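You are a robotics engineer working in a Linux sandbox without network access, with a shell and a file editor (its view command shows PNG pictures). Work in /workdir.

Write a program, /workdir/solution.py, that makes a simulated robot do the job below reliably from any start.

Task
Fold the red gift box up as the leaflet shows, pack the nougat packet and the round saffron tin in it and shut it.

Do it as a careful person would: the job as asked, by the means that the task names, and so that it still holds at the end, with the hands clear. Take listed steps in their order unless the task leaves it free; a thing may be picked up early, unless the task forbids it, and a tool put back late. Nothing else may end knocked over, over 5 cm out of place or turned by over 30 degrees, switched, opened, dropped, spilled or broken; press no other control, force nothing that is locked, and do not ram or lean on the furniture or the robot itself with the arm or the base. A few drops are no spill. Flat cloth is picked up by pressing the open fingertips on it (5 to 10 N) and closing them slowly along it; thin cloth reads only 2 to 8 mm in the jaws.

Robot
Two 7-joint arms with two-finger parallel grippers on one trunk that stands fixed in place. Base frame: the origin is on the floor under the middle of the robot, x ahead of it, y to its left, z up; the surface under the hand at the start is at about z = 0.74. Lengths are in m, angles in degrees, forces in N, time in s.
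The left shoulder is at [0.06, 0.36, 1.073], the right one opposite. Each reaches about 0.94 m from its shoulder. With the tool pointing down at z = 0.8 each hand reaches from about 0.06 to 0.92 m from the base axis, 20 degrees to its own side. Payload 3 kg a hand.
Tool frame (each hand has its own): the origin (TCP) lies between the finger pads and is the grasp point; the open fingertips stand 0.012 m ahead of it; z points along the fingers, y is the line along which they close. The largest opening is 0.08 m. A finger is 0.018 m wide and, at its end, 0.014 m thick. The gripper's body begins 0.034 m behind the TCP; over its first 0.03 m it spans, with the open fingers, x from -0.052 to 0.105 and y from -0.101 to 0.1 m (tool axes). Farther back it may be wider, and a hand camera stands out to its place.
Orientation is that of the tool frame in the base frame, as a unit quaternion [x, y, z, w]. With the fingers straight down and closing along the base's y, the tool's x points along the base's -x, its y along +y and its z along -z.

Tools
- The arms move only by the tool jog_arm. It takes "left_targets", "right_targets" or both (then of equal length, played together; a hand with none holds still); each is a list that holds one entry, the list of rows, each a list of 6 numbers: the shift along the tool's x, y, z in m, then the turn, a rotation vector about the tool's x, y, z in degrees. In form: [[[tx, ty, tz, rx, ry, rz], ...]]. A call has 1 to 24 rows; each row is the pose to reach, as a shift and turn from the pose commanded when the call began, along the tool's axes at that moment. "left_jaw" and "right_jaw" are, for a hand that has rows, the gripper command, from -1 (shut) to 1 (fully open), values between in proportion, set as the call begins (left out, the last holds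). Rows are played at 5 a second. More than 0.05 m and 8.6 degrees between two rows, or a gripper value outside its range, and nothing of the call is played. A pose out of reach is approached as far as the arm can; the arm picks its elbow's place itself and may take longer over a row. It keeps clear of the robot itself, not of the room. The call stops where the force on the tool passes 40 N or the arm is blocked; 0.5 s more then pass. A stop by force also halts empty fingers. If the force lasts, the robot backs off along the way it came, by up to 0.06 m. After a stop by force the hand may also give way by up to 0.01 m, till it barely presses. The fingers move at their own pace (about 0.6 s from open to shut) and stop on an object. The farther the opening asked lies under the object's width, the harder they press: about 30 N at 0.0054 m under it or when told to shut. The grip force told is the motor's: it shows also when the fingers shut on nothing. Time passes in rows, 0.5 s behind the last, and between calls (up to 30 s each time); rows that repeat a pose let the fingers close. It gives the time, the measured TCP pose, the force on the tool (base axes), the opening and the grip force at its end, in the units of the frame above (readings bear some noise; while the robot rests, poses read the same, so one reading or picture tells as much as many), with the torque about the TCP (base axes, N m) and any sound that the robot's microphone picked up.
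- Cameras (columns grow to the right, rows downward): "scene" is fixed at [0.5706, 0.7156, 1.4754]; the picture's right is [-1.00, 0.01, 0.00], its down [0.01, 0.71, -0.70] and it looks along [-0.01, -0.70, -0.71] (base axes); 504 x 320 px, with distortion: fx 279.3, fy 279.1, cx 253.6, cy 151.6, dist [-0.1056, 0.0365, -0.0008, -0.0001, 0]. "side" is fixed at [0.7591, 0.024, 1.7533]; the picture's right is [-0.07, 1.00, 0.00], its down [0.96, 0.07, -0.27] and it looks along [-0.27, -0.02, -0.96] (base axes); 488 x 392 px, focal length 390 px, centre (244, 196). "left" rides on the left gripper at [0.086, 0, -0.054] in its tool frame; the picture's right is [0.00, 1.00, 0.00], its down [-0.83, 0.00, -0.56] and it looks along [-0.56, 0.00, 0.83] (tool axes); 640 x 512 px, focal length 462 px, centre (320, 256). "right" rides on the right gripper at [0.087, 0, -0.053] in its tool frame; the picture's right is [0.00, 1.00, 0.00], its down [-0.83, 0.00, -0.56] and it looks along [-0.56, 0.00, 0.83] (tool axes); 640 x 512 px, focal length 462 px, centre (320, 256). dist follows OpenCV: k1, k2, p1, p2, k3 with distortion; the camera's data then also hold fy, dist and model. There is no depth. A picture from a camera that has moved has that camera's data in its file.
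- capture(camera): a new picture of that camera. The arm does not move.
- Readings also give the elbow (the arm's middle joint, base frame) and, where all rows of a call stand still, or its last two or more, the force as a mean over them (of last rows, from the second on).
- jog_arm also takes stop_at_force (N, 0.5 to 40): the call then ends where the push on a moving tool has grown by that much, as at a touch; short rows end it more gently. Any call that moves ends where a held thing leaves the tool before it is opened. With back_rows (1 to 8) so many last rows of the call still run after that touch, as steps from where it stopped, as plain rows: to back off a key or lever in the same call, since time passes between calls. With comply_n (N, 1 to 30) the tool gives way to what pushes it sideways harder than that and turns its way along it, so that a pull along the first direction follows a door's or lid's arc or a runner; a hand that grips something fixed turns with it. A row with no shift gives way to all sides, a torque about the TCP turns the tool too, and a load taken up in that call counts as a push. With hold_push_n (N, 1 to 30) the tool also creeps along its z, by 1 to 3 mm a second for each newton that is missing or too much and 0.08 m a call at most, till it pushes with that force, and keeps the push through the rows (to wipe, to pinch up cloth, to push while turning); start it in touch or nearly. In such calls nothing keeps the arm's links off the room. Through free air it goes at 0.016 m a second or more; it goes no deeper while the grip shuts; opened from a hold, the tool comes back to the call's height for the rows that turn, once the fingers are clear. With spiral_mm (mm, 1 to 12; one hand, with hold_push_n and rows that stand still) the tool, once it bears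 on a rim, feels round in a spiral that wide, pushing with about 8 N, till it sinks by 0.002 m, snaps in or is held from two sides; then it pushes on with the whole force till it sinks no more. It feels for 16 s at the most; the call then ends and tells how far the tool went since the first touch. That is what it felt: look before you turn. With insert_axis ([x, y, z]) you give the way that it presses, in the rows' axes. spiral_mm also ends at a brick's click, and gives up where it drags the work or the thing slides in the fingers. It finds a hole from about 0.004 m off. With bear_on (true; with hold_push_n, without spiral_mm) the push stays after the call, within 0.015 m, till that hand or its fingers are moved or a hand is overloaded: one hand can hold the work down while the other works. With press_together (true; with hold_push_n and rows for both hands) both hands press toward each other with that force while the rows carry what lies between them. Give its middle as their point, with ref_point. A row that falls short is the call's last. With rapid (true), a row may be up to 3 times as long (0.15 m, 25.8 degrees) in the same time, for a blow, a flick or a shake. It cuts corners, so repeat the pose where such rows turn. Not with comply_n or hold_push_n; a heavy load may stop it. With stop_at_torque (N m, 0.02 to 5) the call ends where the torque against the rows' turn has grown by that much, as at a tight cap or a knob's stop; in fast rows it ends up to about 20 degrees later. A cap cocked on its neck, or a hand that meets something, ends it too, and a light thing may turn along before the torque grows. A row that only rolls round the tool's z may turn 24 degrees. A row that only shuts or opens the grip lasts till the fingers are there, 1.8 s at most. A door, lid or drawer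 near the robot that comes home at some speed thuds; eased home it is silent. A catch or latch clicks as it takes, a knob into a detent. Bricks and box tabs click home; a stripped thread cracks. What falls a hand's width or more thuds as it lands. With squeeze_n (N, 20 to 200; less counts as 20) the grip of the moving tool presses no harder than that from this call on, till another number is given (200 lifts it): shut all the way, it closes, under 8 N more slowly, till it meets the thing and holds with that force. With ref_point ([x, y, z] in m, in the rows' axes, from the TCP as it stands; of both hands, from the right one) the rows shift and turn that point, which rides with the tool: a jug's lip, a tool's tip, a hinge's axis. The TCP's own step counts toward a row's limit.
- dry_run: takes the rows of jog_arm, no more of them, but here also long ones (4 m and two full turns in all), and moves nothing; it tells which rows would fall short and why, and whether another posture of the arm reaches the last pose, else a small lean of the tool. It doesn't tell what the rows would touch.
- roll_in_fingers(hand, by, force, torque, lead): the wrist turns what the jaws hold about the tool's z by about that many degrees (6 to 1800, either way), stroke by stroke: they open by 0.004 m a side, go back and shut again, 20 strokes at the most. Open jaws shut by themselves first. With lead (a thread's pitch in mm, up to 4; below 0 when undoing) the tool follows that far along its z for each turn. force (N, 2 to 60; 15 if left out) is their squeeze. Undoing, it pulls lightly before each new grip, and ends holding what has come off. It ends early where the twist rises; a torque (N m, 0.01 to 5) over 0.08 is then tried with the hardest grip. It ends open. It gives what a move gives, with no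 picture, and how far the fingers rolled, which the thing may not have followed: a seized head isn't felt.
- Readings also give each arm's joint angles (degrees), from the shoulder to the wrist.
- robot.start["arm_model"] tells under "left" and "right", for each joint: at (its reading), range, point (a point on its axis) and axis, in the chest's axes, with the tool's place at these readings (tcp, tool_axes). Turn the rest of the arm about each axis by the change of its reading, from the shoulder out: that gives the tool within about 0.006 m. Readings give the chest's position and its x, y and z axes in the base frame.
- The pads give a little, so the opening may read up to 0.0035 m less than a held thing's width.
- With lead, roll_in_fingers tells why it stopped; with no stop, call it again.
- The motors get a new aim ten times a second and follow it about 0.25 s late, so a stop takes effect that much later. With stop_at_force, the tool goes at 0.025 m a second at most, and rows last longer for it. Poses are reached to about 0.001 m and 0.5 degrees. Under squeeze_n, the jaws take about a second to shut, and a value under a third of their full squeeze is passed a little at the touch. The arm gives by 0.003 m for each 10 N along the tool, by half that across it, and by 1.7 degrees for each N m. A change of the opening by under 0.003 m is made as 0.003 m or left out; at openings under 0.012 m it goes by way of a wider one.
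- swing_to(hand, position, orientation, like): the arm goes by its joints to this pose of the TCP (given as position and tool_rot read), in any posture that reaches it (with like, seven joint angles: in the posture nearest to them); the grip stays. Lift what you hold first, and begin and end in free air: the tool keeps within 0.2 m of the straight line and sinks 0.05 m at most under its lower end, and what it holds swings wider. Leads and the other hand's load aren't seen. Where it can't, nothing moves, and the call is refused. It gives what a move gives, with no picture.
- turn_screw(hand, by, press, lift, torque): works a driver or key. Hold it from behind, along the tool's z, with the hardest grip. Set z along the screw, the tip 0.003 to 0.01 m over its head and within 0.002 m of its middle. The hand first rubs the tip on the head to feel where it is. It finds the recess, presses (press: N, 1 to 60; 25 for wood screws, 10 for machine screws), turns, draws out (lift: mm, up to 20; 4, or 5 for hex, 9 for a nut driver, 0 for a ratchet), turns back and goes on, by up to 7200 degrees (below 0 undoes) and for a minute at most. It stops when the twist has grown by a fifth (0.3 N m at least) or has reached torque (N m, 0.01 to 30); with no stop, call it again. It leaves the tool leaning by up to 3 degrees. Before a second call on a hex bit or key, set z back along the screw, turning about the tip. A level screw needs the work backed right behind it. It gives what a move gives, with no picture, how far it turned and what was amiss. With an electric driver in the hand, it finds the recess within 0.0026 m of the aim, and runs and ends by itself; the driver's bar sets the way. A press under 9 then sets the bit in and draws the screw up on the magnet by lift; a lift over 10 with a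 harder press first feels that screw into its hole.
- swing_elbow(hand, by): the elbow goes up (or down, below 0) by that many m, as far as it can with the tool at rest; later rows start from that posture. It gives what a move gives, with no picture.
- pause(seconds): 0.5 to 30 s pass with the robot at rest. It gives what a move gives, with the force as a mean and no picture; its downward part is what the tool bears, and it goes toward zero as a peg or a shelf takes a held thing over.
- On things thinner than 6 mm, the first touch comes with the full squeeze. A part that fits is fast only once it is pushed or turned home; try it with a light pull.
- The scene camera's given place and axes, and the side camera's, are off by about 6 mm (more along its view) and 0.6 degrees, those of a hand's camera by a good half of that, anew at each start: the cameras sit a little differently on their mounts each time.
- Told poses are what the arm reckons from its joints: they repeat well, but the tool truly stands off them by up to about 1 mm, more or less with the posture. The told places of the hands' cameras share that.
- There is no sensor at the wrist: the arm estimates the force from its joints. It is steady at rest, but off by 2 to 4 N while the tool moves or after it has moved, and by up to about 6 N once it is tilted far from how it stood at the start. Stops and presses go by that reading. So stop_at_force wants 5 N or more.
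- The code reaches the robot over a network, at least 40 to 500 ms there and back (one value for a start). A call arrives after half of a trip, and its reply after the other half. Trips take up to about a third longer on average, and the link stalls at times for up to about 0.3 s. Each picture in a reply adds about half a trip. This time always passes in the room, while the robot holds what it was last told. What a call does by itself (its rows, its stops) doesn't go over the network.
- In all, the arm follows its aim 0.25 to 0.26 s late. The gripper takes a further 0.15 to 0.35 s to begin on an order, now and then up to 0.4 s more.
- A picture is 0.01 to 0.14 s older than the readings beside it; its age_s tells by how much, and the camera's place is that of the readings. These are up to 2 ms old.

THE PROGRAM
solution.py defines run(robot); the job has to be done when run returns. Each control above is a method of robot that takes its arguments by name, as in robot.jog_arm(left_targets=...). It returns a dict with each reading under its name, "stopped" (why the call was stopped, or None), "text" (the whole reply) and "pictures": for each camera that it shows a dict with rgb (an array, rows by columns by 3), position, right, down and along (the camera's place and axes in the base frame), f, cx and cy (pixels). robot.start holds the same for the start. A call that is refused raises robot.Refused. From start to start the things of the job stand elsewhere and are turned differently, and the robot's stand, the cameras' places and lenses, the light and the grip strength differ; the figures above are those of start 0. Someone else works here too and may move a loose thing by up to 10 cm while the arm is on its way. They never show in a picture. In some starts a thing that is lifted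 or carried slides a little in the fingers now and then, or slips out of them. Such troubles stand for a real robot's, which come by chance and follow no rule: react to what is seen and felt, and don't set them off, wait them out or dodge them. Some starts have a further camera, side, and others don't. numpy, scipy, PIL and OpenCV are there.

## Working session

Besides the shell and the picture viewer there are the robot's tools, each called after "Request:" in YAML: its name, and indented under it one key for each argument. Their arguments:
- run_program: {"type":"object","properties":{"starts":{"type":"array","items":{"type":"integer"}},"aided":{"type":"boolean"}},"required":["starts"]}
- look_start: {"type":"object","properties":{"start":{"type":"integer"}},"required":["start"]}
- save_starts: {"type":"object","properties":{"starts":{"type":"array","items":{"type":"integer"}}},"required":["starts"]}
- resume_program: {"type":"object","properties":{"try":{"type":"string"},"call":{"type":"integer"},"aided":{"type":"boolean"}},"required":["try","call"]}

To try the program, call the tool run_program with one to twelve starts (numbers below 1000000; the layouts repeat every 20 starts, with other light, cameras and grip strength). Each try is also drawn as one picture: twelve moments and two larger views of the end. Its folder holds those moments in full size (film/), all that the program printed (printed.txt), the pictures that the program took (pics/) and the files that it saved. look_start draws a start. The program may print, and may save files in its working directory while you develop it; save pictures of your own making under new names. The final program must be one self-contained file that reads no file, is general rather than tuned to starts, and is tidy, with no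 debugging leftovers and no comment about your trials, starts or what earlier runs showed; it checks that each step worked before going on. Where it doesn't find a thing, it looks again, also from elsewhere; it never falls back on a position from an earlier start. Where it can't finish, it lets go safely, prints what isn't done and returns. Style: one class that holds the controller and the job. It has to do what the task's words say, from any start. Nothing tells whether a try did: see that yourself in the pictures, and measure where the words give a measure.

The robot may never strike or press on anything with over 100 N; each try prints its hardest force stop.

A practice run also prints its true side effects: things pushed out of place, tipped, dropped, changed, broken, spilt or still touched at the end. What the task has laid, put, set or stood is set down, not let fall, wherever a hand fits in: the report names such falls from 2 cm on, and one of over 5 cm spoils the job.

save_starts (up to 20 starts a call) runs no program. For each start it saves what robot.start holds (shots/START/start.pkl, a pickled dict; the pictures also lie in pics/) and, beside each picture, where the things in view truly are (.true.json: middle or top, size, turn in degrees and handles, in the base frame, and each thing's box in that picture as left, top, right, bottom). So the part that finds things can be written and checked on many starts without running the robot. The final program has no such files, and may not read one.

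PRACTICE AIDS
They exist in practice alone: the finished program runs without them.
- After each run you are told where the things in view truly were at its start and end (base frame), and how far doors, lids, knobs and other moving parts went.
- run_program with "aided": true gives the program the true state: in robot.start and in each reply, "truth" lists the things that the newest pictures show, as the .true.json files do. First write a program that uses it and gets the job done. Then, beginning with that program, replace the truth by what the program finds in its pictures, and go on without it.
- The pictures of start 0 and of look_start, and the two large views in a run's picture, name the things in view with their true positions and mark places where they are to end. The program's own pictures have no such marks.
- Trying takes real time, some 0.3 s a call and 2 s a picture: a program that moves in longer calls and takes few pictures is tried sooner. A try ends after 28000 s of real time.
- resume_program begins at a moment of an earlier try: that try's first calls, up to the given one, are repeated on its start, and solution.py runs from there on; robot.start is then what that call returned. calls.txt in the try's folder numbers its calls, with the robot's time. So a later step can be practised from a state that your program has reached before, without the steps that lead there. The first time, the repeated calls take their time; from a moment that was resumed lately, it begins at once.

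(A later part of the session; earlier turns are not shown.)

View /workdir/tmp/a.png

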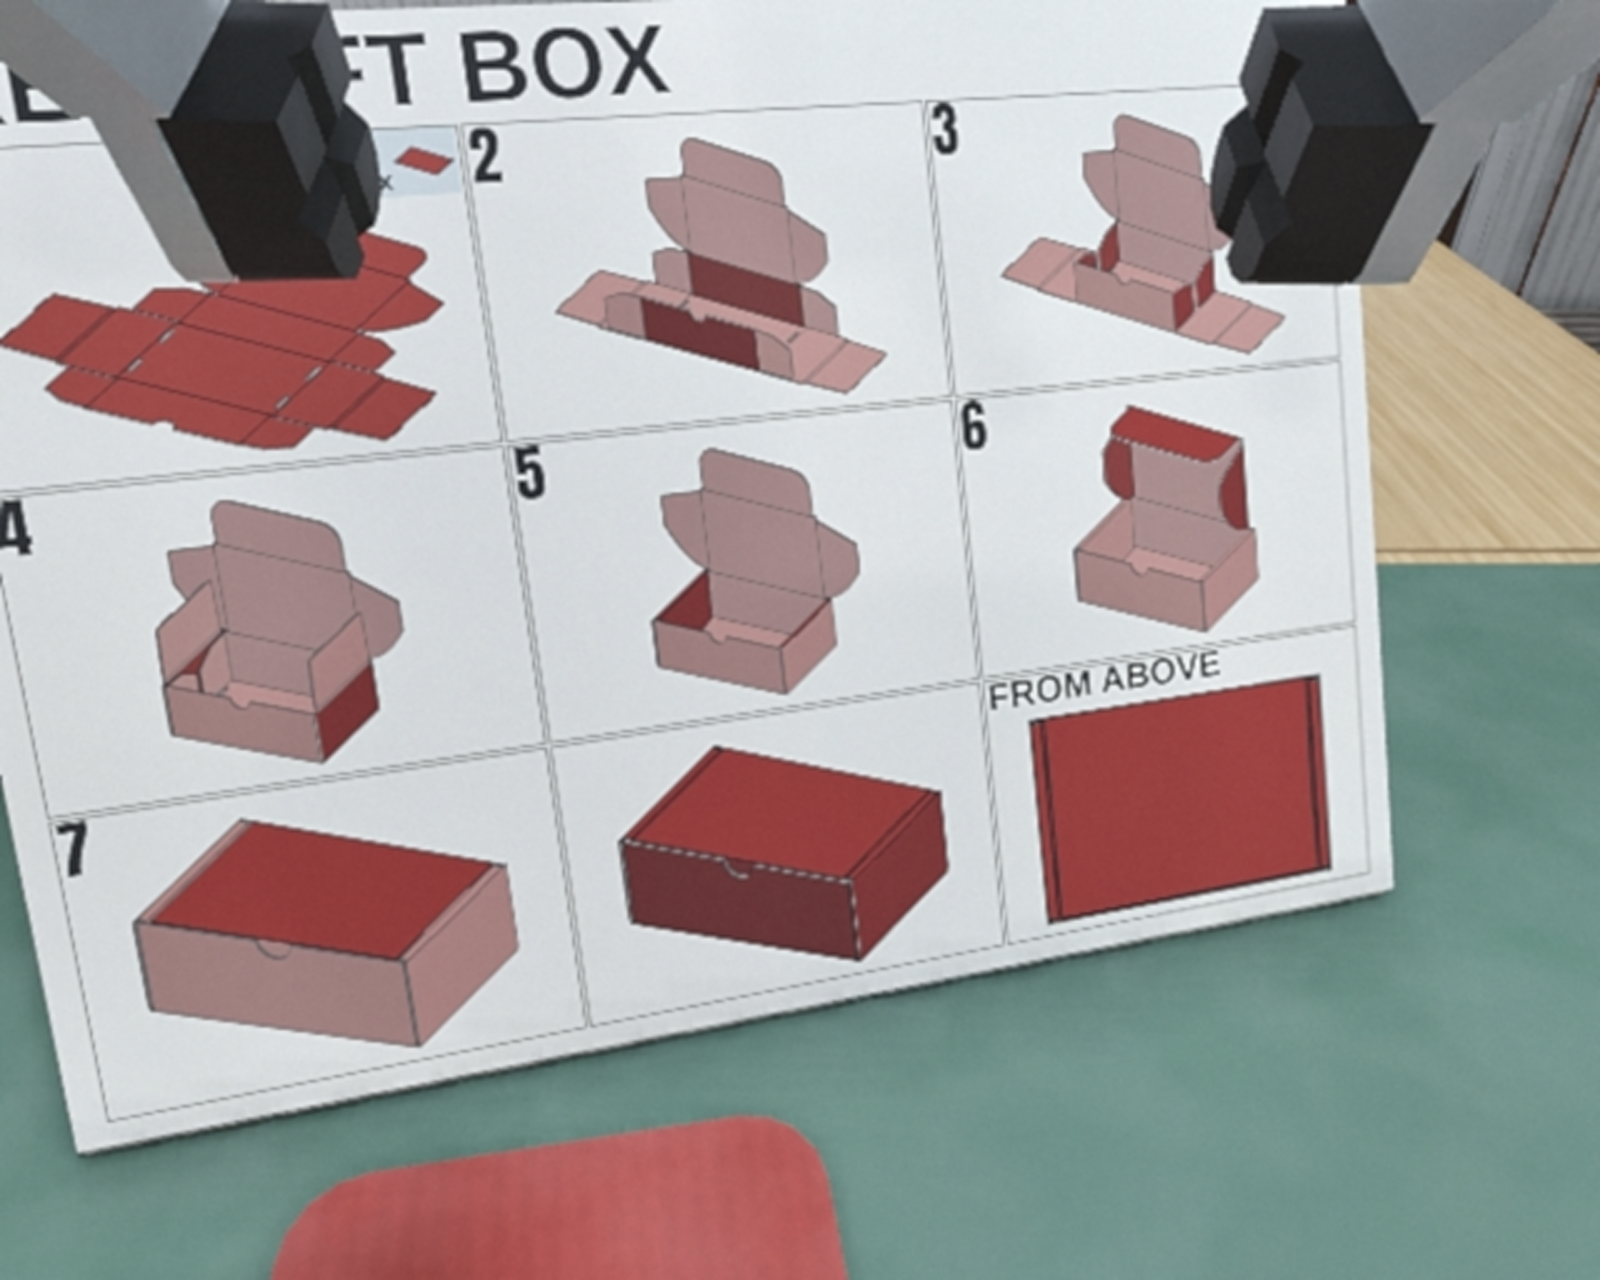

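View /workdir/tmp/b.png

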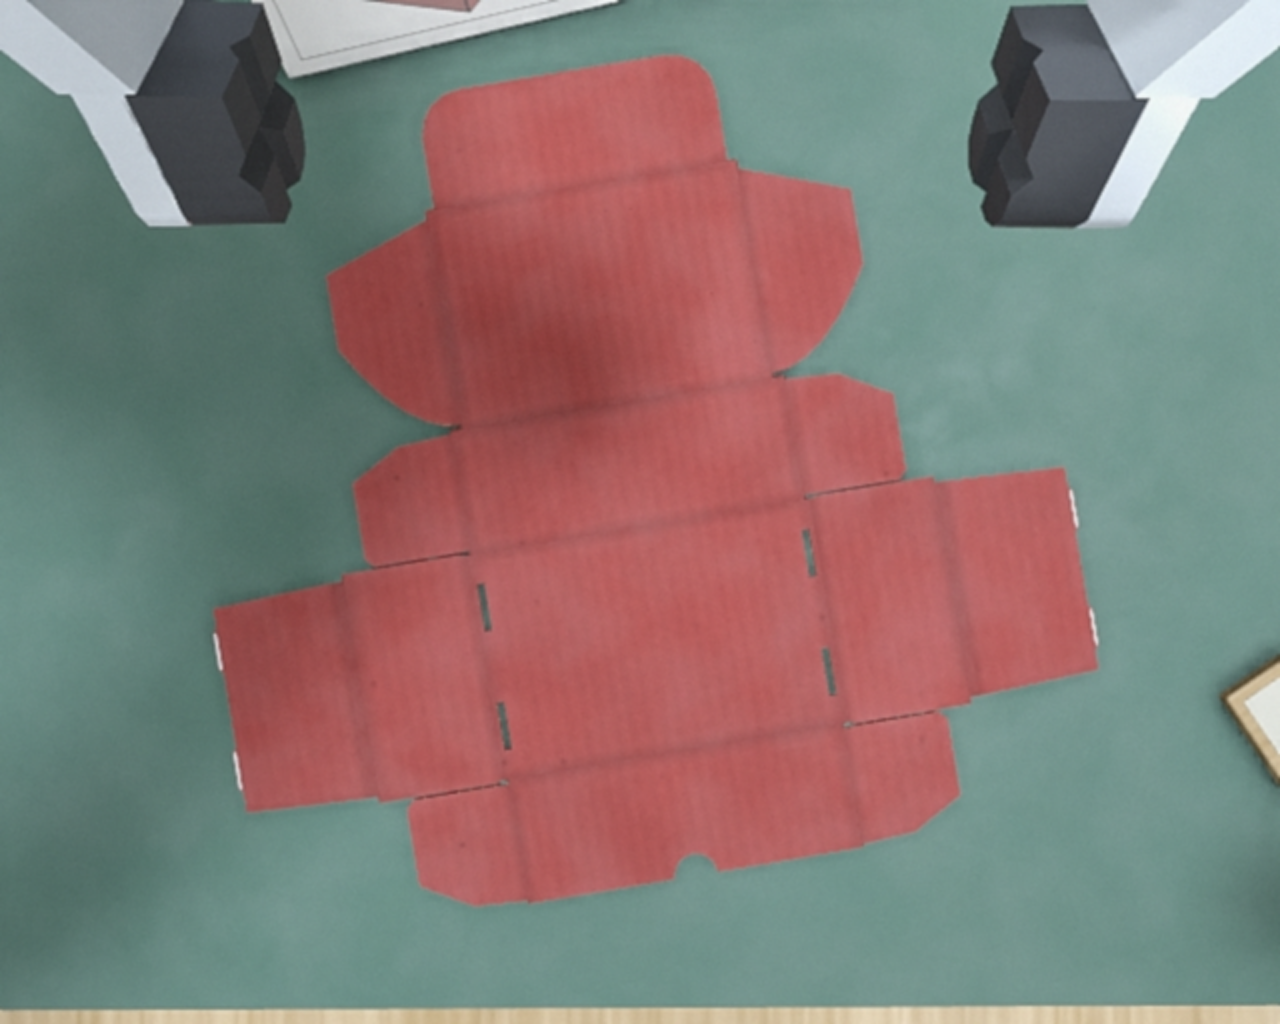

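View /workdir/runs/002_start6/film.png

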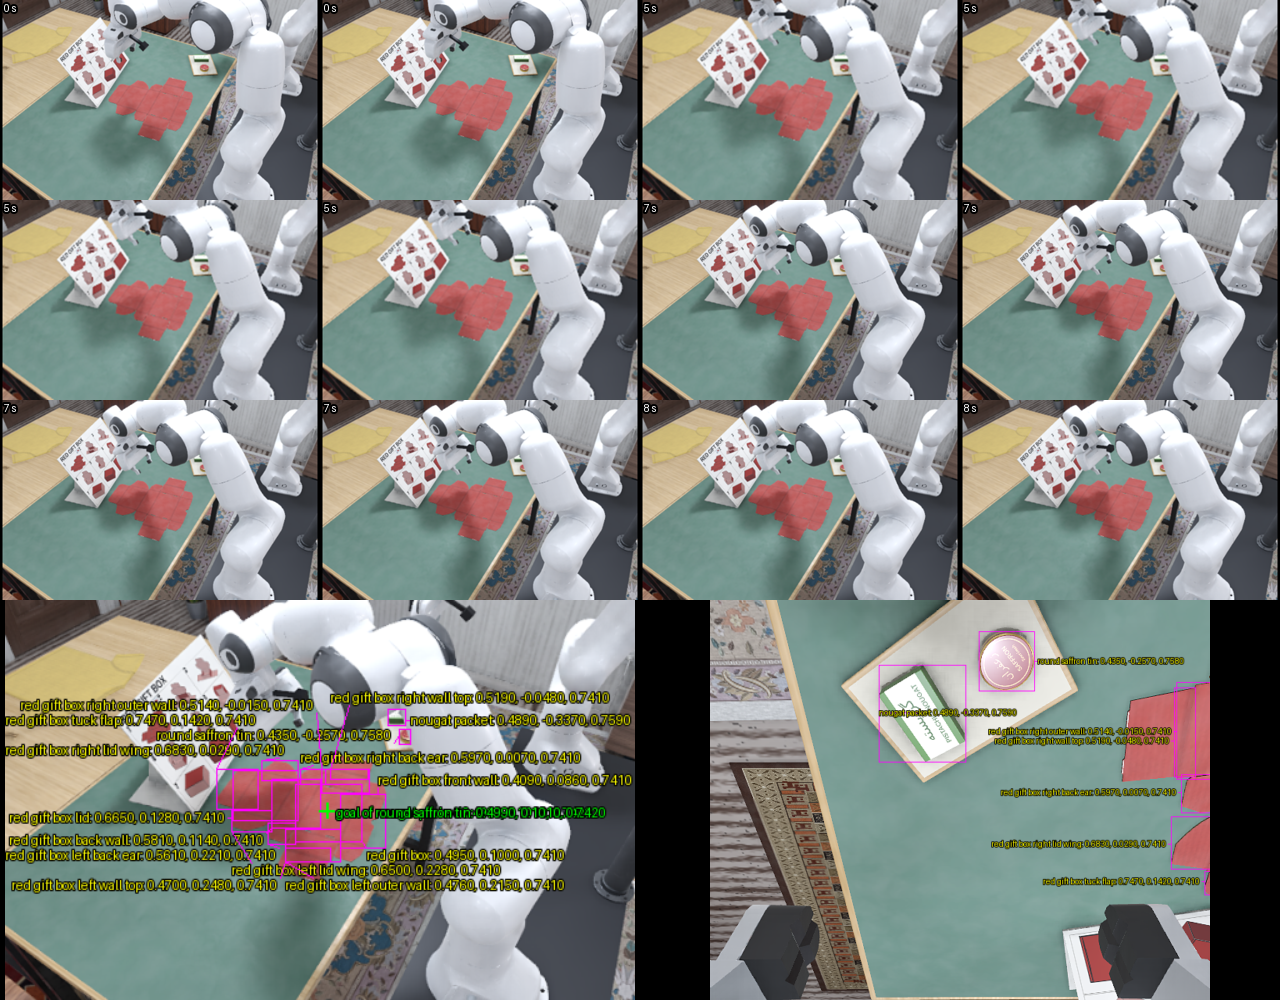

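```bash
cd /workdir; mkdir -p dev; cat > dev/vis.py <<'E'
import cv2,json,numpy as np
def load(path):
    c=json.load(open(path[:-4]+'.json')); c['rgb']=cv2.imread(path)[:,:,::-1].copy(); return c
def project(c,P):
    d=np.asarray(P,float)-np.array(c['position'])
    x=d@np.array(c['right']);y=d@np.array(c['down']);z=d@np.array(c['along'])
    x=x/z;y=y/z
    if 'dist' in c:
        k1,k2,p1,p2,k3=c['dist']; r2=x*x+y*y; k=1+k1*r2+k2*r2*r2+k3*r2**3
        x,y=x*k+2*p1*x*y+p2*(r2+2*x*x),y*k+p1*(r2+2*y*y)+2*p2*x*y
    return np.stack([c['cx']+c['f']*x,c['cy']+c.get('fy',c['f'])*y],-1)
def ortho(c,cx,cy,yaw,z,xr,yr,res):
    xs=np.arange(xr[0],xr[1],res); ys=np.arange(yr[1],yr[0],-res)
    X,Y=np.meshgrid(xs,ys); co,si=np.cos(np.radians(yaw)),np.sin(np.radians(yaw))
    P=np.stack([cx+co*X-si*Y,cy+si*X+co*Y,np.full_like(X,z)],-1)
    uv=project(c,P).astype(np.float32)-0.5
    return cv2.remap(c['rgb'],uv[...,0],uv[...,1],cv2.INTER_CUBIC)
E
python3 -c "
from dev.vis import *
c=load('runs/002_start6/pics/006_left.png')
o=ortho(c,0.495,0.1,-81,0.7418,(-.23,.23),(-.13,.30),1/3000)[:,:,::-1].copy()
for x in range(-220,230,20):
    cv2.line(o,((x+230)*3,0),((x+230)*3,1290),(255,255,255) if x else (0,255,255),1); cv2.putText(o,str(x),((x+230)*3+2,12),0,.4,(0,0,0),1)
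for y in range(-120,300,20):
    cv2.line(o,(0,(300-y)*3),(1380,(300-y)*3),(255,255,255) if y else (0,255,255),1); cv2.putText(o,str(y),(2,(300-y)*3-2),0,.4,(0,0,0),1)
o2=ortho(c,0.495,0.1,-81,0.7418,(-.23,.23),(-.13,.30),1/3000)[:,:,::-1]
cv2.imwrite('tmp/a.png',cv2.addWeighted(o,.4,o2,.6,0))
"; python3 -c "
import cv2;print(cv2.imread('/workdir/runs/002_start6/film/05_5s.png').shape)"; pip list 2>/dev/null | head -30
```

```text
(400, 640, 3)
```

View /workdir/tmp/a.png

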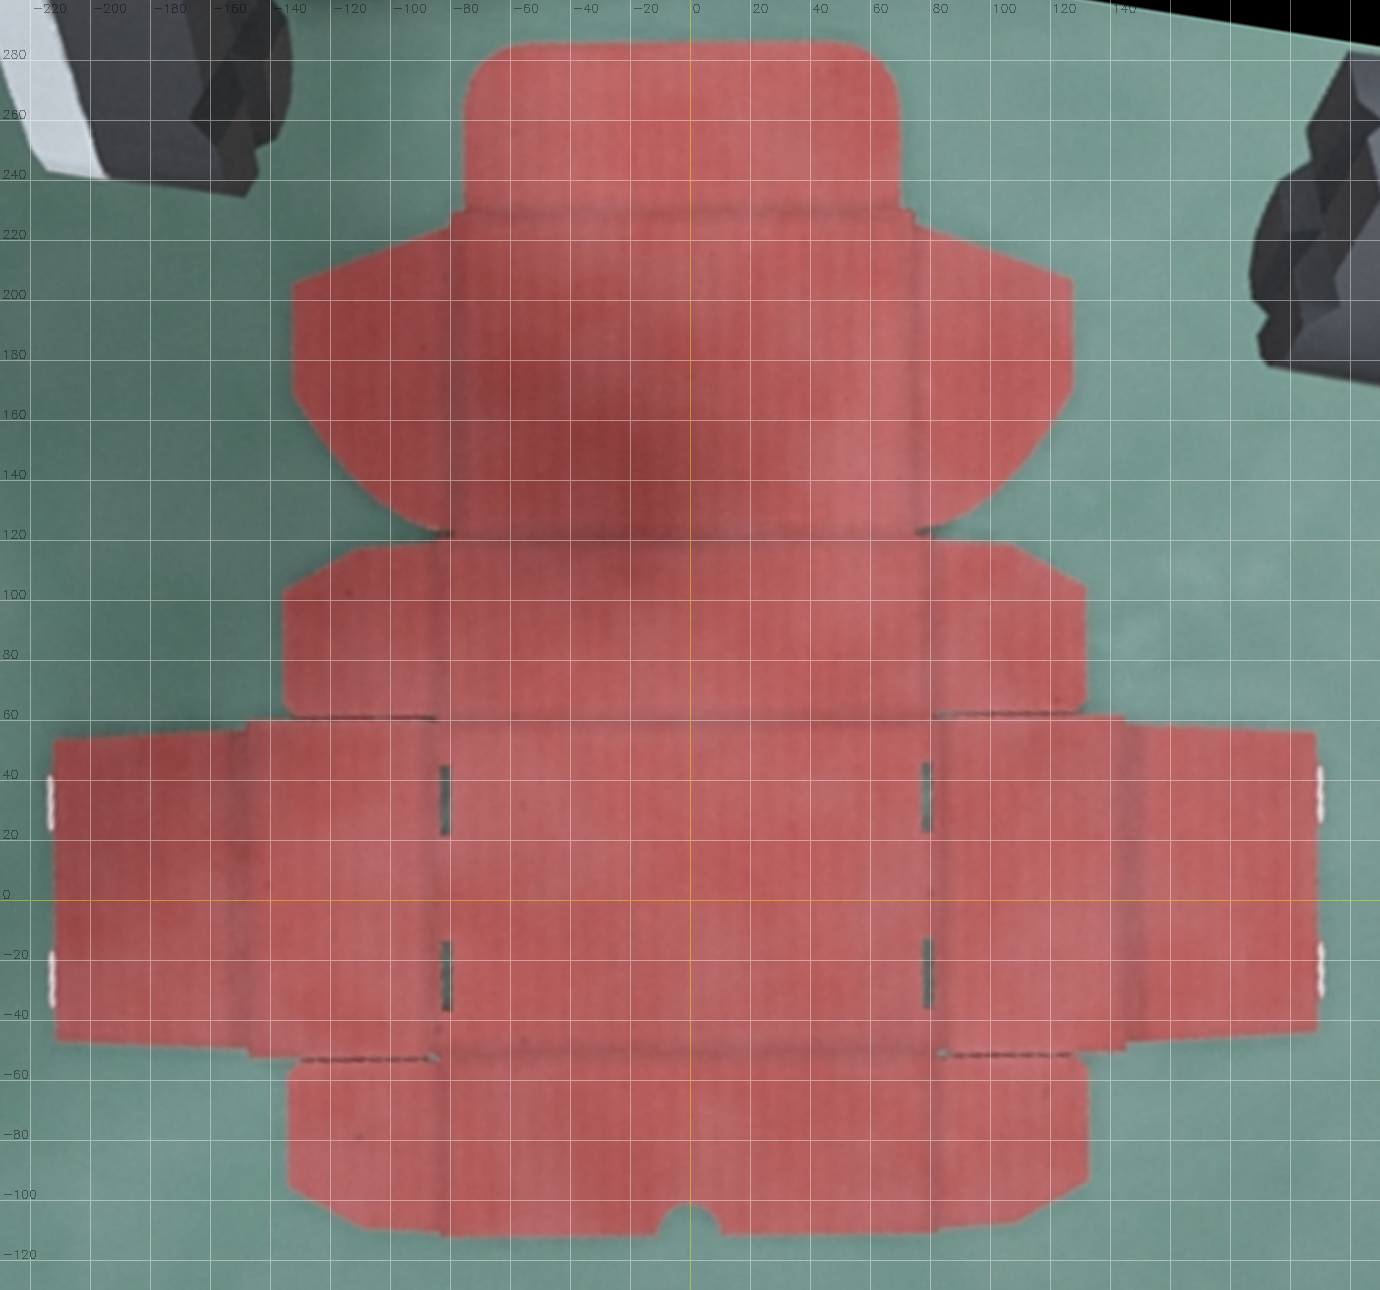

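```bash
cd /workdir; cat > dev/lib.py <<'E'
import numpy as np, time, pickle
from scipy.spatial.transform import Rotation as Rot
np.set_printoptions(precision=1,suppress=True,linewidth=200)
HANDS=('left','right')
def rot(ax,deg): return Rot.from_euler(ax,deg,degrees=True).as_matrix()
DOWN=np.diag([-1.,1,-1])
SHORT={'front wall':'F','back wall':'B','lid':'lid','tuck flap':'tuck','left front ear':'LFe','right front ear':'RFe','left back ear':'LBe','right back ear':'RBe','left outer wall':'Lo','left wall top':'Lt','left inner wall':'Li','right outer wall':'Ro','right wall top':'Rt','right inner wall':'Ri','left lid wing':'Lw','right lid wing':'Rw'}
class Dev:
    """Poses are (p, R); p in mm in the box frame, z=0 on the table."""
    def __init__(s, robot):
        s.r=robot; s.last=robot.start; s.n=0
        s.cmd={h:s.meas(h) for h in HANDS}
        s.org=np.array([0,0,.74]); s.Rb=np.eye(3); s.log=[]
        s.truth={}; s.see(robot.start); s.frame()
    def see(s,r):
        if 'truth' in r:
            s.now={t['name']:t for t in r['truth']}; s.truth.update(s.now)
    def frame(s):
        b=s.truth['red gift box']
        yaw=b['yaw']
        s.org=np.array([*b['centre'][:2],.74]); s.Rb=rot('z',yaw)
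    def meas(s,h):
        return np.array(s.last[h+'_position']),Rot.from_quat(s.last[h+'_tool_rot']).as_matrix()
    def world(s,pose): return s.org+s.Rb@np.array(pose[0],float)/1000, s.Rb@pose[1]
    def local(s,pose): return s.Rb.T@(pose[0]-s.org)*1000, s.Rb.T@pose[1]
    def here(s,h): return s.local(s.cmd[h])
    def move(s,left=None,right=None,step=40,turn=8,tag='',world=False,quiet=False,**kw):
        ways={h:[w if world else s.world(w) for w in v] for h,v in(('left',left),('right',right)) if v is not None}
        n=max(len(v) for v in ways.values())
        for v in ways.values(): v+= [v[-1]]*(n-len(v))
        path={h:[] for h in ways}; prev={h:s.cmd[h] for h in ways}
        for i in range(n):
            rv={h:Rot.from_matrix(prev[h][1].T@ways[h][i][1]).as_rotvec(degrees=True) for h in ways}
            k=int(np.ceil(max(max(np.linalg.norm(ways[h][i][0]-prev[h][0])*1000/step,np.linalg.norm(rv[h])/turn,1e-6) for h in ways)-1e-9))
            for h in ways:
                for j in range(1,k+1):
                    path[h].append((prev[h][0]+(ways[h][i][0]-prev[h][0])*j/k,prev[h][1]@Rot.from_rotvec(rv[h]*j/k,degrees=True).as_matrix()))
                prev[h]=ways[h][i]
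        N=len(path[h])
        for a in range(0,N,24):
            args=dict(kw)
            for h in ways:
                p0,R0=s.cmd[h]
                args[h+'_targets']=[[[float(x) for x in(*(R0.T@(p-p0)),*Rot.from_matrix(R0.T@R).as_rotvec(degrees=True))] for p,R in path[h][a:a+24]]]
            s.last=s.r.jog_arm(**args); s.n+=1; s.see(s.last)
            for h in ways: s.cmd[h]=path[h][a:a+24][-1]
            if s.last['stopped']:
                s.report(tag,ways); print('   STOP',s.last['stopped'])
                for h in ways: s.cmd[h]=s.meas(h)
                return False
            s.extra()
        if not quiet: s.report(tag,ways)
        return True
    def extra(s):
        known=('t:','left_','right_','chest','left joints','right joints')
        for l in s.last['text'].split('\n'):
            if not l.startswith(known): print('   >>',l[:300])
    def report(s,tag,hs):
        o='#%d %.0fs %s'%(s.n,s.last['t'],tag)
        for h in hs:
            p,R=s.local(s.meas(h)); c,Rc=s.local(s.cmd[h])
            o+=' | %s p%s e%s a%.1f F%s w%.1f'%(h[0],p,p-c,np.degrees(Rot.from_matrix(Rc.T@R).magnitude()),s.Rb.T@s.last[h+'_force'],s.last[h+'_grip_width']*1000)
        print(o); s.state()
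    def state(s):
        b=s.now.get('red gift box'); o='      '
        if b: o+='box %s yaw%+.0f tilt%.0f '%((s.Rb.T@(b['centre']-s.org)*1000).round(0),(b['yaw']-np.degrees(np.arctan2(s.Rb[1,0],s.Rb[0,0]))+180)%360-180,b['tilt'])
        for k,v in SHORT.items():
            t=s.now.get('red gift box '+k)
            if t and abs(t['now'])>.5: o+='%s=%.0f '%(v,t['now'])
        print(o)
    def snap(s,*cams):
        for c in cams:
            r=s.r.capture(camera=c); s.n+=1; s.see(r); print('   pic',s.n,c)
    def wait(s,t):
        s.last=s.r.pause(seconds=t); s.n+=1; s.see(s.last); s.report('pause',())
    def joints(s):
        for h in HANDS: print('   ',h,s.last[h+'_joint angles'])
def tool(cam,tilt=0,roll=0):
    """Fingers down, camera side toward azimuth cam; tilt>0 leans the hand's body toward the camera side, roll>0 toward the tool's +y."""
    return rot('z',cam+180)@DOWN@rot('y',-tilt)@rot('x',roll)
def at(tip,R,off=(0,0,12)):
    """Pose that puts the tool point off (mm) at tip."""
    return np.array(tip,float)-R@np.array(off,float),R
E
cat > solution.py <<'E'
import sys; sys.path.insert(0,'/workdir')
from dev.lib import *
def run(robot):
    d=Dev(robot)
    Rr=tool(90,-0); Rl=tool(-90)
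    Rr=tool(-90,-35)
    print(Rr,Rl)
    d.move(left=[at((-40,-140,200),Rl)],right=[at((200,40,250),tool(-90))],right_jaw=-1,tag='app')
    d.move(right=[at((0,40,150),Rr),at((0,35,20),Rr)],tag='hold')
    d.move(right=[at((0,35,-1),Rr,(-9,0,12))],step=5,tag='hold')
    d.joints()
    d.move(left=[at((0,-130,20),Rl)],tag='l')
    d.move(left=[at((0,-130,-1),Rl)],step=5,tag='l touch')
    d.snap('left')
    z=d.local(d.meas('left'))[0][2]-12
    def edge(a,r,dz=0): return at((0,-56-r*np.cos(np.radians(a)),z+.3+r*np.sin(np.radians(a))),Rl,(-9,0,12))
    d.move(left=[edge(0,65)],step=5,tag='l')
    for r in(61,60,59,58):
        d.move(left=[edge(0,r)],step=2,tag='l r%d'%r)
    for a in(5,10,15,20,30):
        d.move(left=[edge(a,58)],step=2,tag='l a%d'%a)
    d.snap('left','side')
E
```

```text
(no output)
```

Request:
run_program:
  starts: [6]
  aided: true

```text
start 6: the program ran to its end; ended at 23 s after 18 calls; force stops 0; side effects: gift box is still touched; picture: runs/003_start6/film.png
truly, at the start (base frame, m): red gift box middle [0.495, 0.1, 0.741], turned -81.0 degrees; nougat packet middle [0.489, -0.337, 0.759], turned -150.0 degrees; red gift box inside top [0.499, 0.101, 0.742], turned -81.0 degrees; round saffron tin middle [0.435, -0.257, 0.758], turned -138.0 degrees; red gift box left lid wing middle [0.65, 0.228, 0.741], turned to 0.0 degrees (shut 90.0, open 0.0); red gift box lid middle [0.665, 0.128, 0.741], turned to -0.0 degrees (shut 90.0, open 0.0); red gift box back wall middle [0.581, 0.114, 0.741], turned to -0.0 degrees (shut 90.0, open 0.0); red gift box left back ear middle [0.561, 0.221, 0.741], turned to 0.0 degrees (shut 90.0, open 0.0); gift board middle [0.464, -0.3, 0.744], turned -146.0 degrees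; red gift box tuck flap middle [0.747, 0.142, 0.741], turned to -0.0 degrees (shut 90.0, open 0.0); red gift box right lid wing middle [0.683, 0.029, 0.741], turned to 0.0 degrees (shut 90.0, open 0.0); red gift box left outer wall middle [0.476, 0.215, 0.741], turned to -0.0 degrees (shut 90.0, open 0.0); red gift box right back ear middle [0.597, 0.007, 0.741], turned to 0.0 degrees (shut 90.0, open 0.0); red gift box left wall top middle [0.47, 0.248, 0.741], turned to 0.0 degrees (shut 90.0, open 0.0); gift box leaflet middle [0.913, 0.098, 0.873], turned -77.0 degrees; red gift box left inner wall middle [0.465, 0.281, 0.741], turned to 0.0 degrees (shut 90.0, open 0.0)
truly, at the end (base frame, m): red gift box middle [0.497, 0.1, 0.741], turned -81.0 degrees; nougat packet middle [0.489, -0.337, 0.759], turned -150.0 degrees; red gift box inside top [0.501, 0.101, 0.742], turned -81.0 degrees; round saffron tin middle [0.435, -0.257, 0.758], turned -138.0 degrees; red gift box front wall middle [0.412, 0.086, 0.742], turned to 1.0 degrees (shut 90.0, open 0.0); red gift box back wall middle [0.583, 0.114, 0.741], turned to 0.0 degrees (shut 90.0, open 0.0); red gift box left front ear middle [0.396, 0.193, 0.742], turned to 0.0 degrees (shut 90.0, open 0.0); red gift box right front ear middle [0.43, -0.02, 0.742], turned to 0.0 degrees (shut 90.0, open 0.0); red gift box left back ear middle [0.564, 0.221, 0.741], turned to 0.0 degrees (shut 90.0, open 0.0); red gift box right outer wall middle [0.516, -0.015, 0.741], turned to 0.0 degrees (shut 90.0, open 0.0); red gift box left outer wall middle [0.478, 0.216, 0.741], turned to 0.0 degrees (shut 90.0, open 0.0); red gift box lid middle [0.668, 0.128, 0.741], turned to -0.0 degrees (shut 90.0, open 0.0); red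 gift box right wall top middle [0.521, -0.048, 0.741], turned to 0.0 degrees (shut 90.0, open 0.0); red gift box left wall top middle [0.473, 0.249, 0.741], turned to 0.0 degrees (shut 90.0, open 0.0); red gift box right lid wing middle [0.685, 0.028, 0.741], turned to 0.0 degrees (shut 90.0, open 0.0); red gift box left lid wing middle [0.653, 0.227, 0.741], turned to 0.0 degrees (shut 90.0, open 0.0)
truly, parts that move: red gift box left lid wing turns from 90 (shut) to 0 (open) degrees: 0 at the start, 0 to 0 on the way, 0 at the end; red gift box lid turns from 90 (shut) to 0 (open) degrees: -0 at the start, -0 to -0 on the way, -0 at the end; red gift box back wall turns from 90 (shut) to 0 (open) degrees: -0 at the start, -0 to -0 on the way, 0 at the end; red gift box left back ear turns from 90 (shut) to 0 (open) degrees: 0 at the start, 0 to 0 on the way, 0 at the end; red gift box tuck flap turns from 90 (shut) to 0 (open) degrees: -0 at the start, -0 to -0 on the way, -0 at the end; red gift box right lid wing turns from 90 (shut) to 0 (open) degrees: 0 at the start, 0 to 0 on the way, 0 at the end; red gift box left outer wall turns from 90 (shut) to 0 (open) degrees: -0 at the start, -0 to -0 on the way, 0 at the end; red gift box right back ear turns from 90 (shut) to 0 (open) degrees: 0 at the start, 0 to 0 on the way, 0 at the end
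[[-0.  -1.  -0. ]
 [-0.8  0.  -0.6]
 [ 0.6  0.  -0.8]] [[-0. -1.  0.]
 [-1.  0.  0.]
 [ 0.  0. -1.]]
#1 3s app | l p[ -38.7 -139.6  211.9] e[ 1.3  0.4 -0.1] a0.1 F[-0.2 -0.4  2.3] w80.0 | r p[199.9  39.7 261.6] e[-0.1 -0.3 -0.4] a0.2 F[ 0.6  2.5 -1.6] w0.0
      box [0. 0. 1.] yaw+0 tilt0 
#2 6s hold | r p[ 0.4 41.9 29.8] e[ 0.4 -0.  -0. ] a0.3 F[ 2.   0.1 -2.7] w0.0
      box [0. 0. 1.] yaw+0 tilt0 
#3 7s hold | r p[ 0.1 36.2 17.2] e[0.1 1.7 3.2] a0.2 F[1.1 3.2 3.8] w0.0
      box [0. 0. 1.] yaw+0 tilt0 
    left [23.1, -18.8, 18.1, 157.7, 8.7, 40.5, 42.5]
    right [29.1, 68.2, 18.3, 58.2, 0.8, 85.2, 31.5]
#4 10s l | l p[  -0.  -129.9   32.1] e[-0.   0.1  0.1] a0.2 F[-0.9  1.5  2.5] w80.0
      box [-0. -1.  1.] yaw+0 tilt0 
#5 11s l touch | l p[  -0.2 -130.1   12.1] e[-0.2 -0.1  1.1] a0.2 F[-0.4  1.   5.6] w80.0
      box [-0. -1.  1.] yaw+0 tilt0 
   pic 6 left
#7 12s l | l p[  -0.4 -130.1   12.1] e[-0.4 -0.1 -0.3] a0.2 F[-0.1  1.   3. ] w80.0
      box [-0. -1.  1.] yaw+0 tilt0 
#8 13s l r61 | l p[  -0.5 -127.6   12.2] e[-0.5 -1.6 -0.2] a0.2 F[-0.4 -2.6  3.4] w80.0
      box [-0. -1.  1.] yaw+0 tilt0 
#9 14s l r60 | l p[  -0.6 -126.8   12.2] e[-0.6 -1.8 -0.2] a0.2 F[-0.4 -3.2  2. ] w80.0
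      box [0. 0. 1.] yaw+0 tilt0 
#10 15s l r59 | l p[  -0.8 -125.8   12.2] e[-0.8 -1.8 -0.2] a0.2 F[ 1.7 -4.7  2.3] w80.0
      box [0. 1. 1.] yaw+0 tilt0 
#11 16s l r58 | l p[  -0.6 -124.6   12.4] e[-0.6 -1.6  0. ] a0.2 F[ 0.8 -4.9  3.1] w80.0
      box [0. 2. 1.] yaw+0 tilt0 
#12 17s l a5 | l p[  -0.5 -122.9   17.6] e[-0.5 -0.2  0.1] a0.1 F[-0.3 -1.8  2.1] w80.0
      box [0. 2. 1.] yaw+0 tilt0 F=1 
#13 18s l a10 | l p[  -0.9 -122.6   22.7] e[-0.9 -0.5  0.2] a0.1 F[ 0.6 -1.2  0. ] w80.0
      box [0. 2. 1.] yaw+0 tilt0 F=1 
#14 20s l a15 | l p[  -0.6 -121.1   27.8] e[-0.6 -0.1  0.4] a0.1 F[-0.1  0.   2. ] w80.0
      box [0. 2. 1.] yaw+0 tilt0 F=1 
#15 21s l a20 | l p[  -0.5 -119.9   32.5] e[-0.5 -0.4  0.3] a0.1 F[0.7 1.1 1.8] w80.0
      box [0. 2. 1.] yaw+0 tilt0 F=1 
#16 23s l a30 | l p[  -0.5 -115.2   41.4] e[-0.5 -0.   0. ] a0.1 F[ 0.9 -0.8  2.1] w80.0
      box [0. 2. 1.] yaw+0 tilt0 F=1 
   pic 17 left
   pic 18 side
```

```bash
cd /workdir; cat > dev/show.py <<'E'
import sys,cv2,glob,numpy as np
run=sorted(glob.glob('/workdir/runs/*'))[-1] if sys.argv[1]=='last' else glob.glob('/workdir/runs/%03d_*'%int(sys.argv[1]))[0]
fs=[]
if len(sys.argv)>2:
    for a in sys.argv[2:]: fs+=sorted(glob.glob(run+'/pics/%03d_*.png'%int(a))) if a.isdigit() else sorted(glob.glob(run+'/'+a))
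else: fs=[f for f in sorted(glob.glob(run+'/pics/*.png')) if '/000_' not in f]
ims=[]
for f in fs:
    im=cv2.imread(f)
    if 'left' in f or 'right' in f: im=im[::-1,::-1].copy()
    k=min(640/im.shape[1],512/im.shape[0]); im=cv2.resize(im,None,fx=k,fy=k,interpolation=cv2.INTER_CUBIC)
    o=np.zeros((512,640,3),np.uint8); o[:im.shape[0],:im.shape[1]]=im[:512,:640]
    cv2.putText(o,f.split('/')[-1][:-4],(5,20),0,.7,(0,255,255),2); ims.append(o)
c=min(len(ims),2 if len(ims)in(2,4) else 3)
while len(ims)%c: ims.append(np.zeros((512,640,3),np.uint8))
g=np.vstack([np.hstack(ims[i:i+c]) for i in range(0,len(ims),c)])
if len(ims)>4: g=cv2.resize(g,None,fx=.75,fy=.75,interpolation=cv2.INTER_AREA)
cv2.imwrite('/workdir/tmp/a.png',g)
E
python3 dev/show.py last
```

```text
(no output)
```

View /workdir/tmp/a.png

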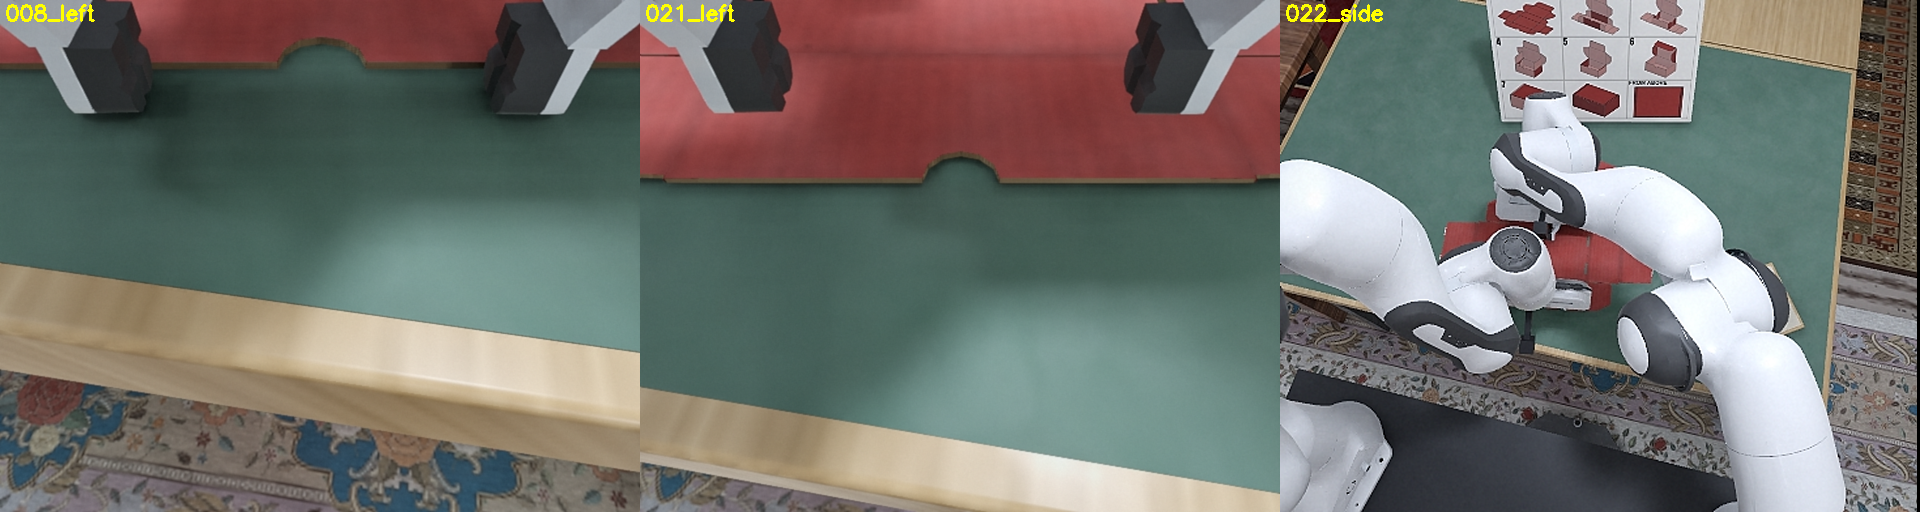

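```bash
cd /workdir; cat > solution.py <<'E'
import sys; sys.path.insert(0,'/workdir')
from dev.lib import *
def run(robot):
    d=Dev(robot)
    Rl=tool(-90); Rr=tool(-90,-35)
    d.move(left=[at((-40,-140,200),Rl)],right=[at((200,40,250),tool(-90))],right_jaw=-1,quiet=True)
    d.move(right=[at((0,40,150),Rr),at((0,35,20),Rr)],quiet=True)
    d.move(right=[at((0,35,-4.5),Rr,(-9,0,12))],step=5,tag='hold')
    d.move(left=[at((0,-130,20),Rl)],quiet=True)
    d.move(left=[at((0,-130,-1),Rl)],step=5,tag='l touch')
    d.snap('left')
    z=d.local(d.meas('left'))[0][2]-12
    def edge(a,r,dz=0): return at((0,-56-r*np.cos(np.radians(a)),z+dz+r*np.sin(np.radians(a))),Rl,(-9,0,12))
    d.move(left=[edge(0,65)],step=5,quiet=True)
    for r in(61,59,58):
        d.move(left=[edge(0,r)],step=2,tag='l r%d'%r)
    for a in(.5,1,1.5,2,3,4,6,8,10,15,20,30):
        d.move(left=[edge(a,58)],step=1,tag='l a%.1f'%a)
E
cat > dev/out.sh <<'E'
#!/bin/bash
cat $(ls -d /workdir/runs/* | tail -1)/printed.txt
E
chmod +x dev/out.sh
```

```text
(no output)
```

Request:
run_program:
  starts: [6]
  aided: true

```text
start 6: the program ran to its end; ended at 30 s after 22 calls; force stops 0; side effects: gift box is still touched; picture: runs/004_start6/film.png
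truly, at the start (base frame, m): red gift box middle [0.495, 0.1, 0.741], turned -81.0 degrees; nougat packet middle [0.489, -0.337, 0.759], turned -150.0 degrees; red gift box inside top [0.499, 0.101, 0.742], turned -81.0 degrees; round saffron tin middle [0.435, -0.257, 0.758], turned -138.0 degrees; red gift box left lid wing middle [0.65, 0.228, 0.741], turned to 0.0 degrees (shut 90.0, open 0.0); red gift box lid middle [0.665, 0.128, 0.741], turned to -0.0 degrees (shut 90.0, open 0.0); red gift box back wall middle [0.581, 0.114, 0.741], turned to -0.0 degrees (shut 90.0, open 0.0); red gift box left back ear middle [0.561, 0.221, 0.741], turned to 0.0 degrees (shut 90.0, open 0.0); gift board middle [0.464, -0.3, 0.744], turned -146.0 degrees; red gift box tuck flap middle [0.747, 0.142, 0.741], turned to -0.0 degrees (shut 90.0, open 0.0); red gift box right lid wing middle [0.683, 0.029, 0.741], turned to 0.0 degrees (shut 90.0, open 0.0); red gift box left outer wall middle [0.476, 0.215, 0.741], turned to -0.0 degrees (shut 90.0, open 0.0); red gift box right back ear middle [0.597, 0.007, 0.741], turned to 0.0 degrees (shut 90.0, open 0.0); red gift box left wall top middle [0.47, 0.248, 0.741], turned to 0.0 degrees (shut 90.0, open 0.0); gift box leaflet middle [0.913, 0.098, 0.873], turned -77.0 degrees; red gift box left inner wall middle [0.465, 0.281, 0.741], turned to 0.0 degrees (shut 90.0, open 0.0)
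truly, at the end (base frame, m): red gift box middle [0.496, 0.101, 0.741], turned -81.0 degrees; nougat packet middle [0.489, -0.337, 0.759], turned -150.0 degrees; red gift box inside top [0.5, 0.101, 0.742], turned -81.0 degrees; round saffron tin middle [0.435, -0.257, 0.758], turned -138.0 degrees; red gift box front wall middle [0.41, 0.087, 0.741], turned to 0.7 degrees (shut 90.0, open 0.0); red gift box back wall middle [0.582, 0.114, 0.741], turned to 0.0 degrees (shut 90.0, open 0.0); red gift box right back ear middle [0.598, 0.007, 0.741], turned to 0.0 degrees (shut 90.0, open 0.0); red gift box right front ear middle [0.429, -0.02, 0.741], turned to 0.0 degrees (shut 90.0, open 0.0); red gift box left front ear middle [0.394, 0.194, 0.741], turned to 0.0 degrees (shut 90.0, open 0.0); red gift box left back ear middle [0.563, 0.221, 0.741], turned to 0.0 degrees (shut 90.0, open 0.0); red gift box right outer wall middle [0.515, -0.015, 0.741], turned to 0.0 degrees (shut 90.0, open 0.0); red gift box left outer wall middle [0.477, 0.216, 0.741], turned to 0.0 degrees (shut 90.0, open 0.0); red gift box lid middle [0.667, 0.128, 0.741], turned to -0.0 degrees (shut 90.0, open 0.0); red gift box right wall top middle [0.52, -0.048, 0.741], turned to -0.0 degrees (shut 90.0, open 0.0); red gift box left wall top middle [0.472, 0.249, 0.741], turned to -0.0 degrees (shut 90.0, open 0.0); red gift box right lid wing middle [0.684, 0.029, 0.741], turned to 0.0 degrees (shut 90.0, open 0.0)
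truly, parts that move: red gift box left lid wing turns from 90 (shut) to 0 (open) degrees: 0 at the start, 0 to 0 on the way, 0 at the end; red gift box lid turns from 90 (shut) to 0 (open) degrees: -0 at the start, -0 to -0 on the way, -0 at the end; red gift box back wall turns from 90 (shut) to 0 (open) degrees: -0 at the start, -0 to -0 on the way, 0 at the end; red gift box left back ear turns from 90 (shut) to 0 (open) degrees: 0 at the start, 0 to 0 on the way, 0 at the end; red gift box tuck flap turns from 90 (shut) to 0 (open) degrees: -0 at the start, -0 to -0 on the way, -0 at the end; red gift box right lid wing turns from 90 (shut) to 0 (open) degrees: 0 at the start, 0 to 0 on the way, 0 at the end; red gift box left outer wall turns from 90 (shut) to 0 (open) degrees: -0 at the start, -0 to -0 on the way, 0 at the end; red gift box right back ear turns from 90 (shut) to 0 (open) degrees: 0 at the start, 0 to 0 on the way, 0 at the end
#3 7s hold | r p[ 0.5 37.9 17. ] e[0.5 3.4 6.5] a0.5 F[ 3.6  0.9 10.4] w0.0
      box [0. 0. 1.] yaw+0 tilt0 
#5 10s l touch | l p[   0.2 -130.8   12.2] e[ 0.2 -0.8  1.2] a0.1 F[-0.7 -0.4  6.9] w79.8
      box [0. 0. 1.] yaw+0 tilt0 
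   pic 6 left
#8 12s l r61 | l p[   0.5 -127.4   12.5] e[ 0.5 -1.4  0.3] a0.2 F[ 0.5 -2.9  2. ] w80.0
      box [0. 0. 1.] yaw+0 tilt0 
#9 13s l r59 | l p[   0.1 -126.6   12.5] e[ 0.1 -2.6  0.3] a0.3 F[-0.1 -7.3  2.1] w80.0
      box [0. 0. 1.] yaw+0 tilt0 
#10 14s l r58 | l p[  -0.1 -126.1   12.4] e[-0.1 -3.1  0.2] a0.3 F[ 0.3 -7.4  1.3] w80.0
      box [0. 1. 1.] yaw+0 tilt0 
#11 15s l a0.5 | l p[  -0.1 -126.1   12.4] e[-0.1 -3.1 -0.3] a0.3 F[ 0.2 -7.3  1.1] w80.0
      box [0. 1. 1.] yaw+0 tilt0 
#12 16s l a1.0 | l p[  -0.4 -125.7   12.6] e[-0.4 -2.7 -0.6] a0.3 F[-0.6 -6.5  0.5] w80.0
      box [-1.  1.  1.] yaw+0 tilt0 
#13 16s l a1.5 | l p[  -0.4 -125.7   13.1] e[-0.4 -2.7 -0.6] a0.3 F[-1.1 -4.9  1.1] w80.0
      box [-1.  1.  1.] yaw+0 tilt0 F=1 
#14 17s l a2.0 | l p[  -0.4 -125.7   13.1] e[-0.4 -2.7 -1.1] a0.3 F[-0.8 -4.6  0.7] w80.0
      box [-1.  1.  1.] yaw+0 tilt0 F=1 
#15 18s l a3.0 | l p[  -0.4 -125.6   14.9] e[-0.4 -2.7 -0.3] a0.3 F[-1.6 -6.2  2. ] w80.0
      box [0. 1. 1.] yaw+0 tilt0 F=2 
#16 19s l a4.0 | l p[  -0.3 -125.5   15.3] e[-0.3 -2.6 -0.9] a0.3 F[-1.4 -5.2  1.6] w80.0
      box [0. 1. 1.] yaw+0 tilt0 F=3 
#17 20s l a6.0 | l p[  -0.2 -125.6   17.9] e[-0.2 -2.9 -0.4] a0.3 F[-0.3 -5.7  0.2] w80.0
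      box [0. 1. 1.] yaw+0 tilt0 F=5 
#18 22s l a8.0 | l p[   0.  -122.7   20.5] e[ 0.  -0.3  0.2] a0.2 F[ 0.8 -0.   0.9] w80.0
      box [-1.  1.  1.] yaw+0 tilt0 F=1 
#19 23s l a10.0 | l p[  -0.1 -123.1   22.5] e[-0.1 -1.   0.2] a0.3 F[ 0.5 -1.   2.5] w80.0
      box [-1.  1.  1.] yaw+0 tilt0 F=1 
#20 25s l a15.0 | l p[  -0.3 -121.3   26.9] e[-0.3 -0.2 -0.3] a0.2 F[-0.4 -2.9  1.6] w80.0
      box [-1.  1.  1.] yaw+0 tilt0 F=1 
#21 27s l a20.0 | l p[   0.1 -120.1   32.3] e[ 0.1 -0.6  0.3] a0.2 F[ 1.4 -0.5 -0.5] w80.0
      box [-1.  1.  1.] yaw+0 tilt0 F=1 
#22 30s l a30.0 | l p[   0.  -115.6   40.7] e[ 0.  -0.4 -0.5] a0.2 F[ 1.1  0.8 -0.2] w80.0
      box [-1.  1.  1.] yaw+0 tilt0 F=1
```

```bash
cd /workdir; cat > solution.py <<'E'
import sys; sys.path.insert(0,'/workdir')
from dev.lib import *
def run(robot):
    d=Dev(robot)
    Rl=tool(-90); Rr=tool(-90,-35)
    d.move(left=[at((-40,-140,200),Rl)],right=[at((200,40,250),tool(-90))],right_jaw=-1,quiet=True)
    d.move(right=[at((0,40,150),Rr),at((0,35,20),Rr)],quiet=True)
    d.move(right=[at((0,35,-4.5),Rr,(-9,0,12))],step=5,tag='hold')
    d.move(left=[at((0,-130,20),Rl)],quiet=True)
    d.move(left=[at((0,-130,-1),Rl)],step=5,tag='l touch')
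    d.snap('left')
    z=d.local(d.meas('left'))[0][2]-12
    def edge(a,r,t=0,dz=0): return at((0,-56-r*np.cos(np.radians(a)),z+dz+r*np.sin(np.radians(a))),tool(-90,t),(9*-1,0,12))
    d.move(left=[edge(0,65,0,-.3)],step=5,quiet=True)
    d.move(left=[edge(0,58,0,-.3)],step=2,tag='press')
    d.move(left=[edge(a,58,t) for a,t in((3,0),(6,0),(10,3),(15,8),(20,15),(25,22),(30,30))],tag='lift')
    d.move(left=[edge(30,45,30)],step=3,tag='in')
    for a in (45,60):
        d.move(left=[edge(a,45,30)],step=3,tag='a%d'%a)
    d.snap('left','side')
E
```

```text
(no output)
```

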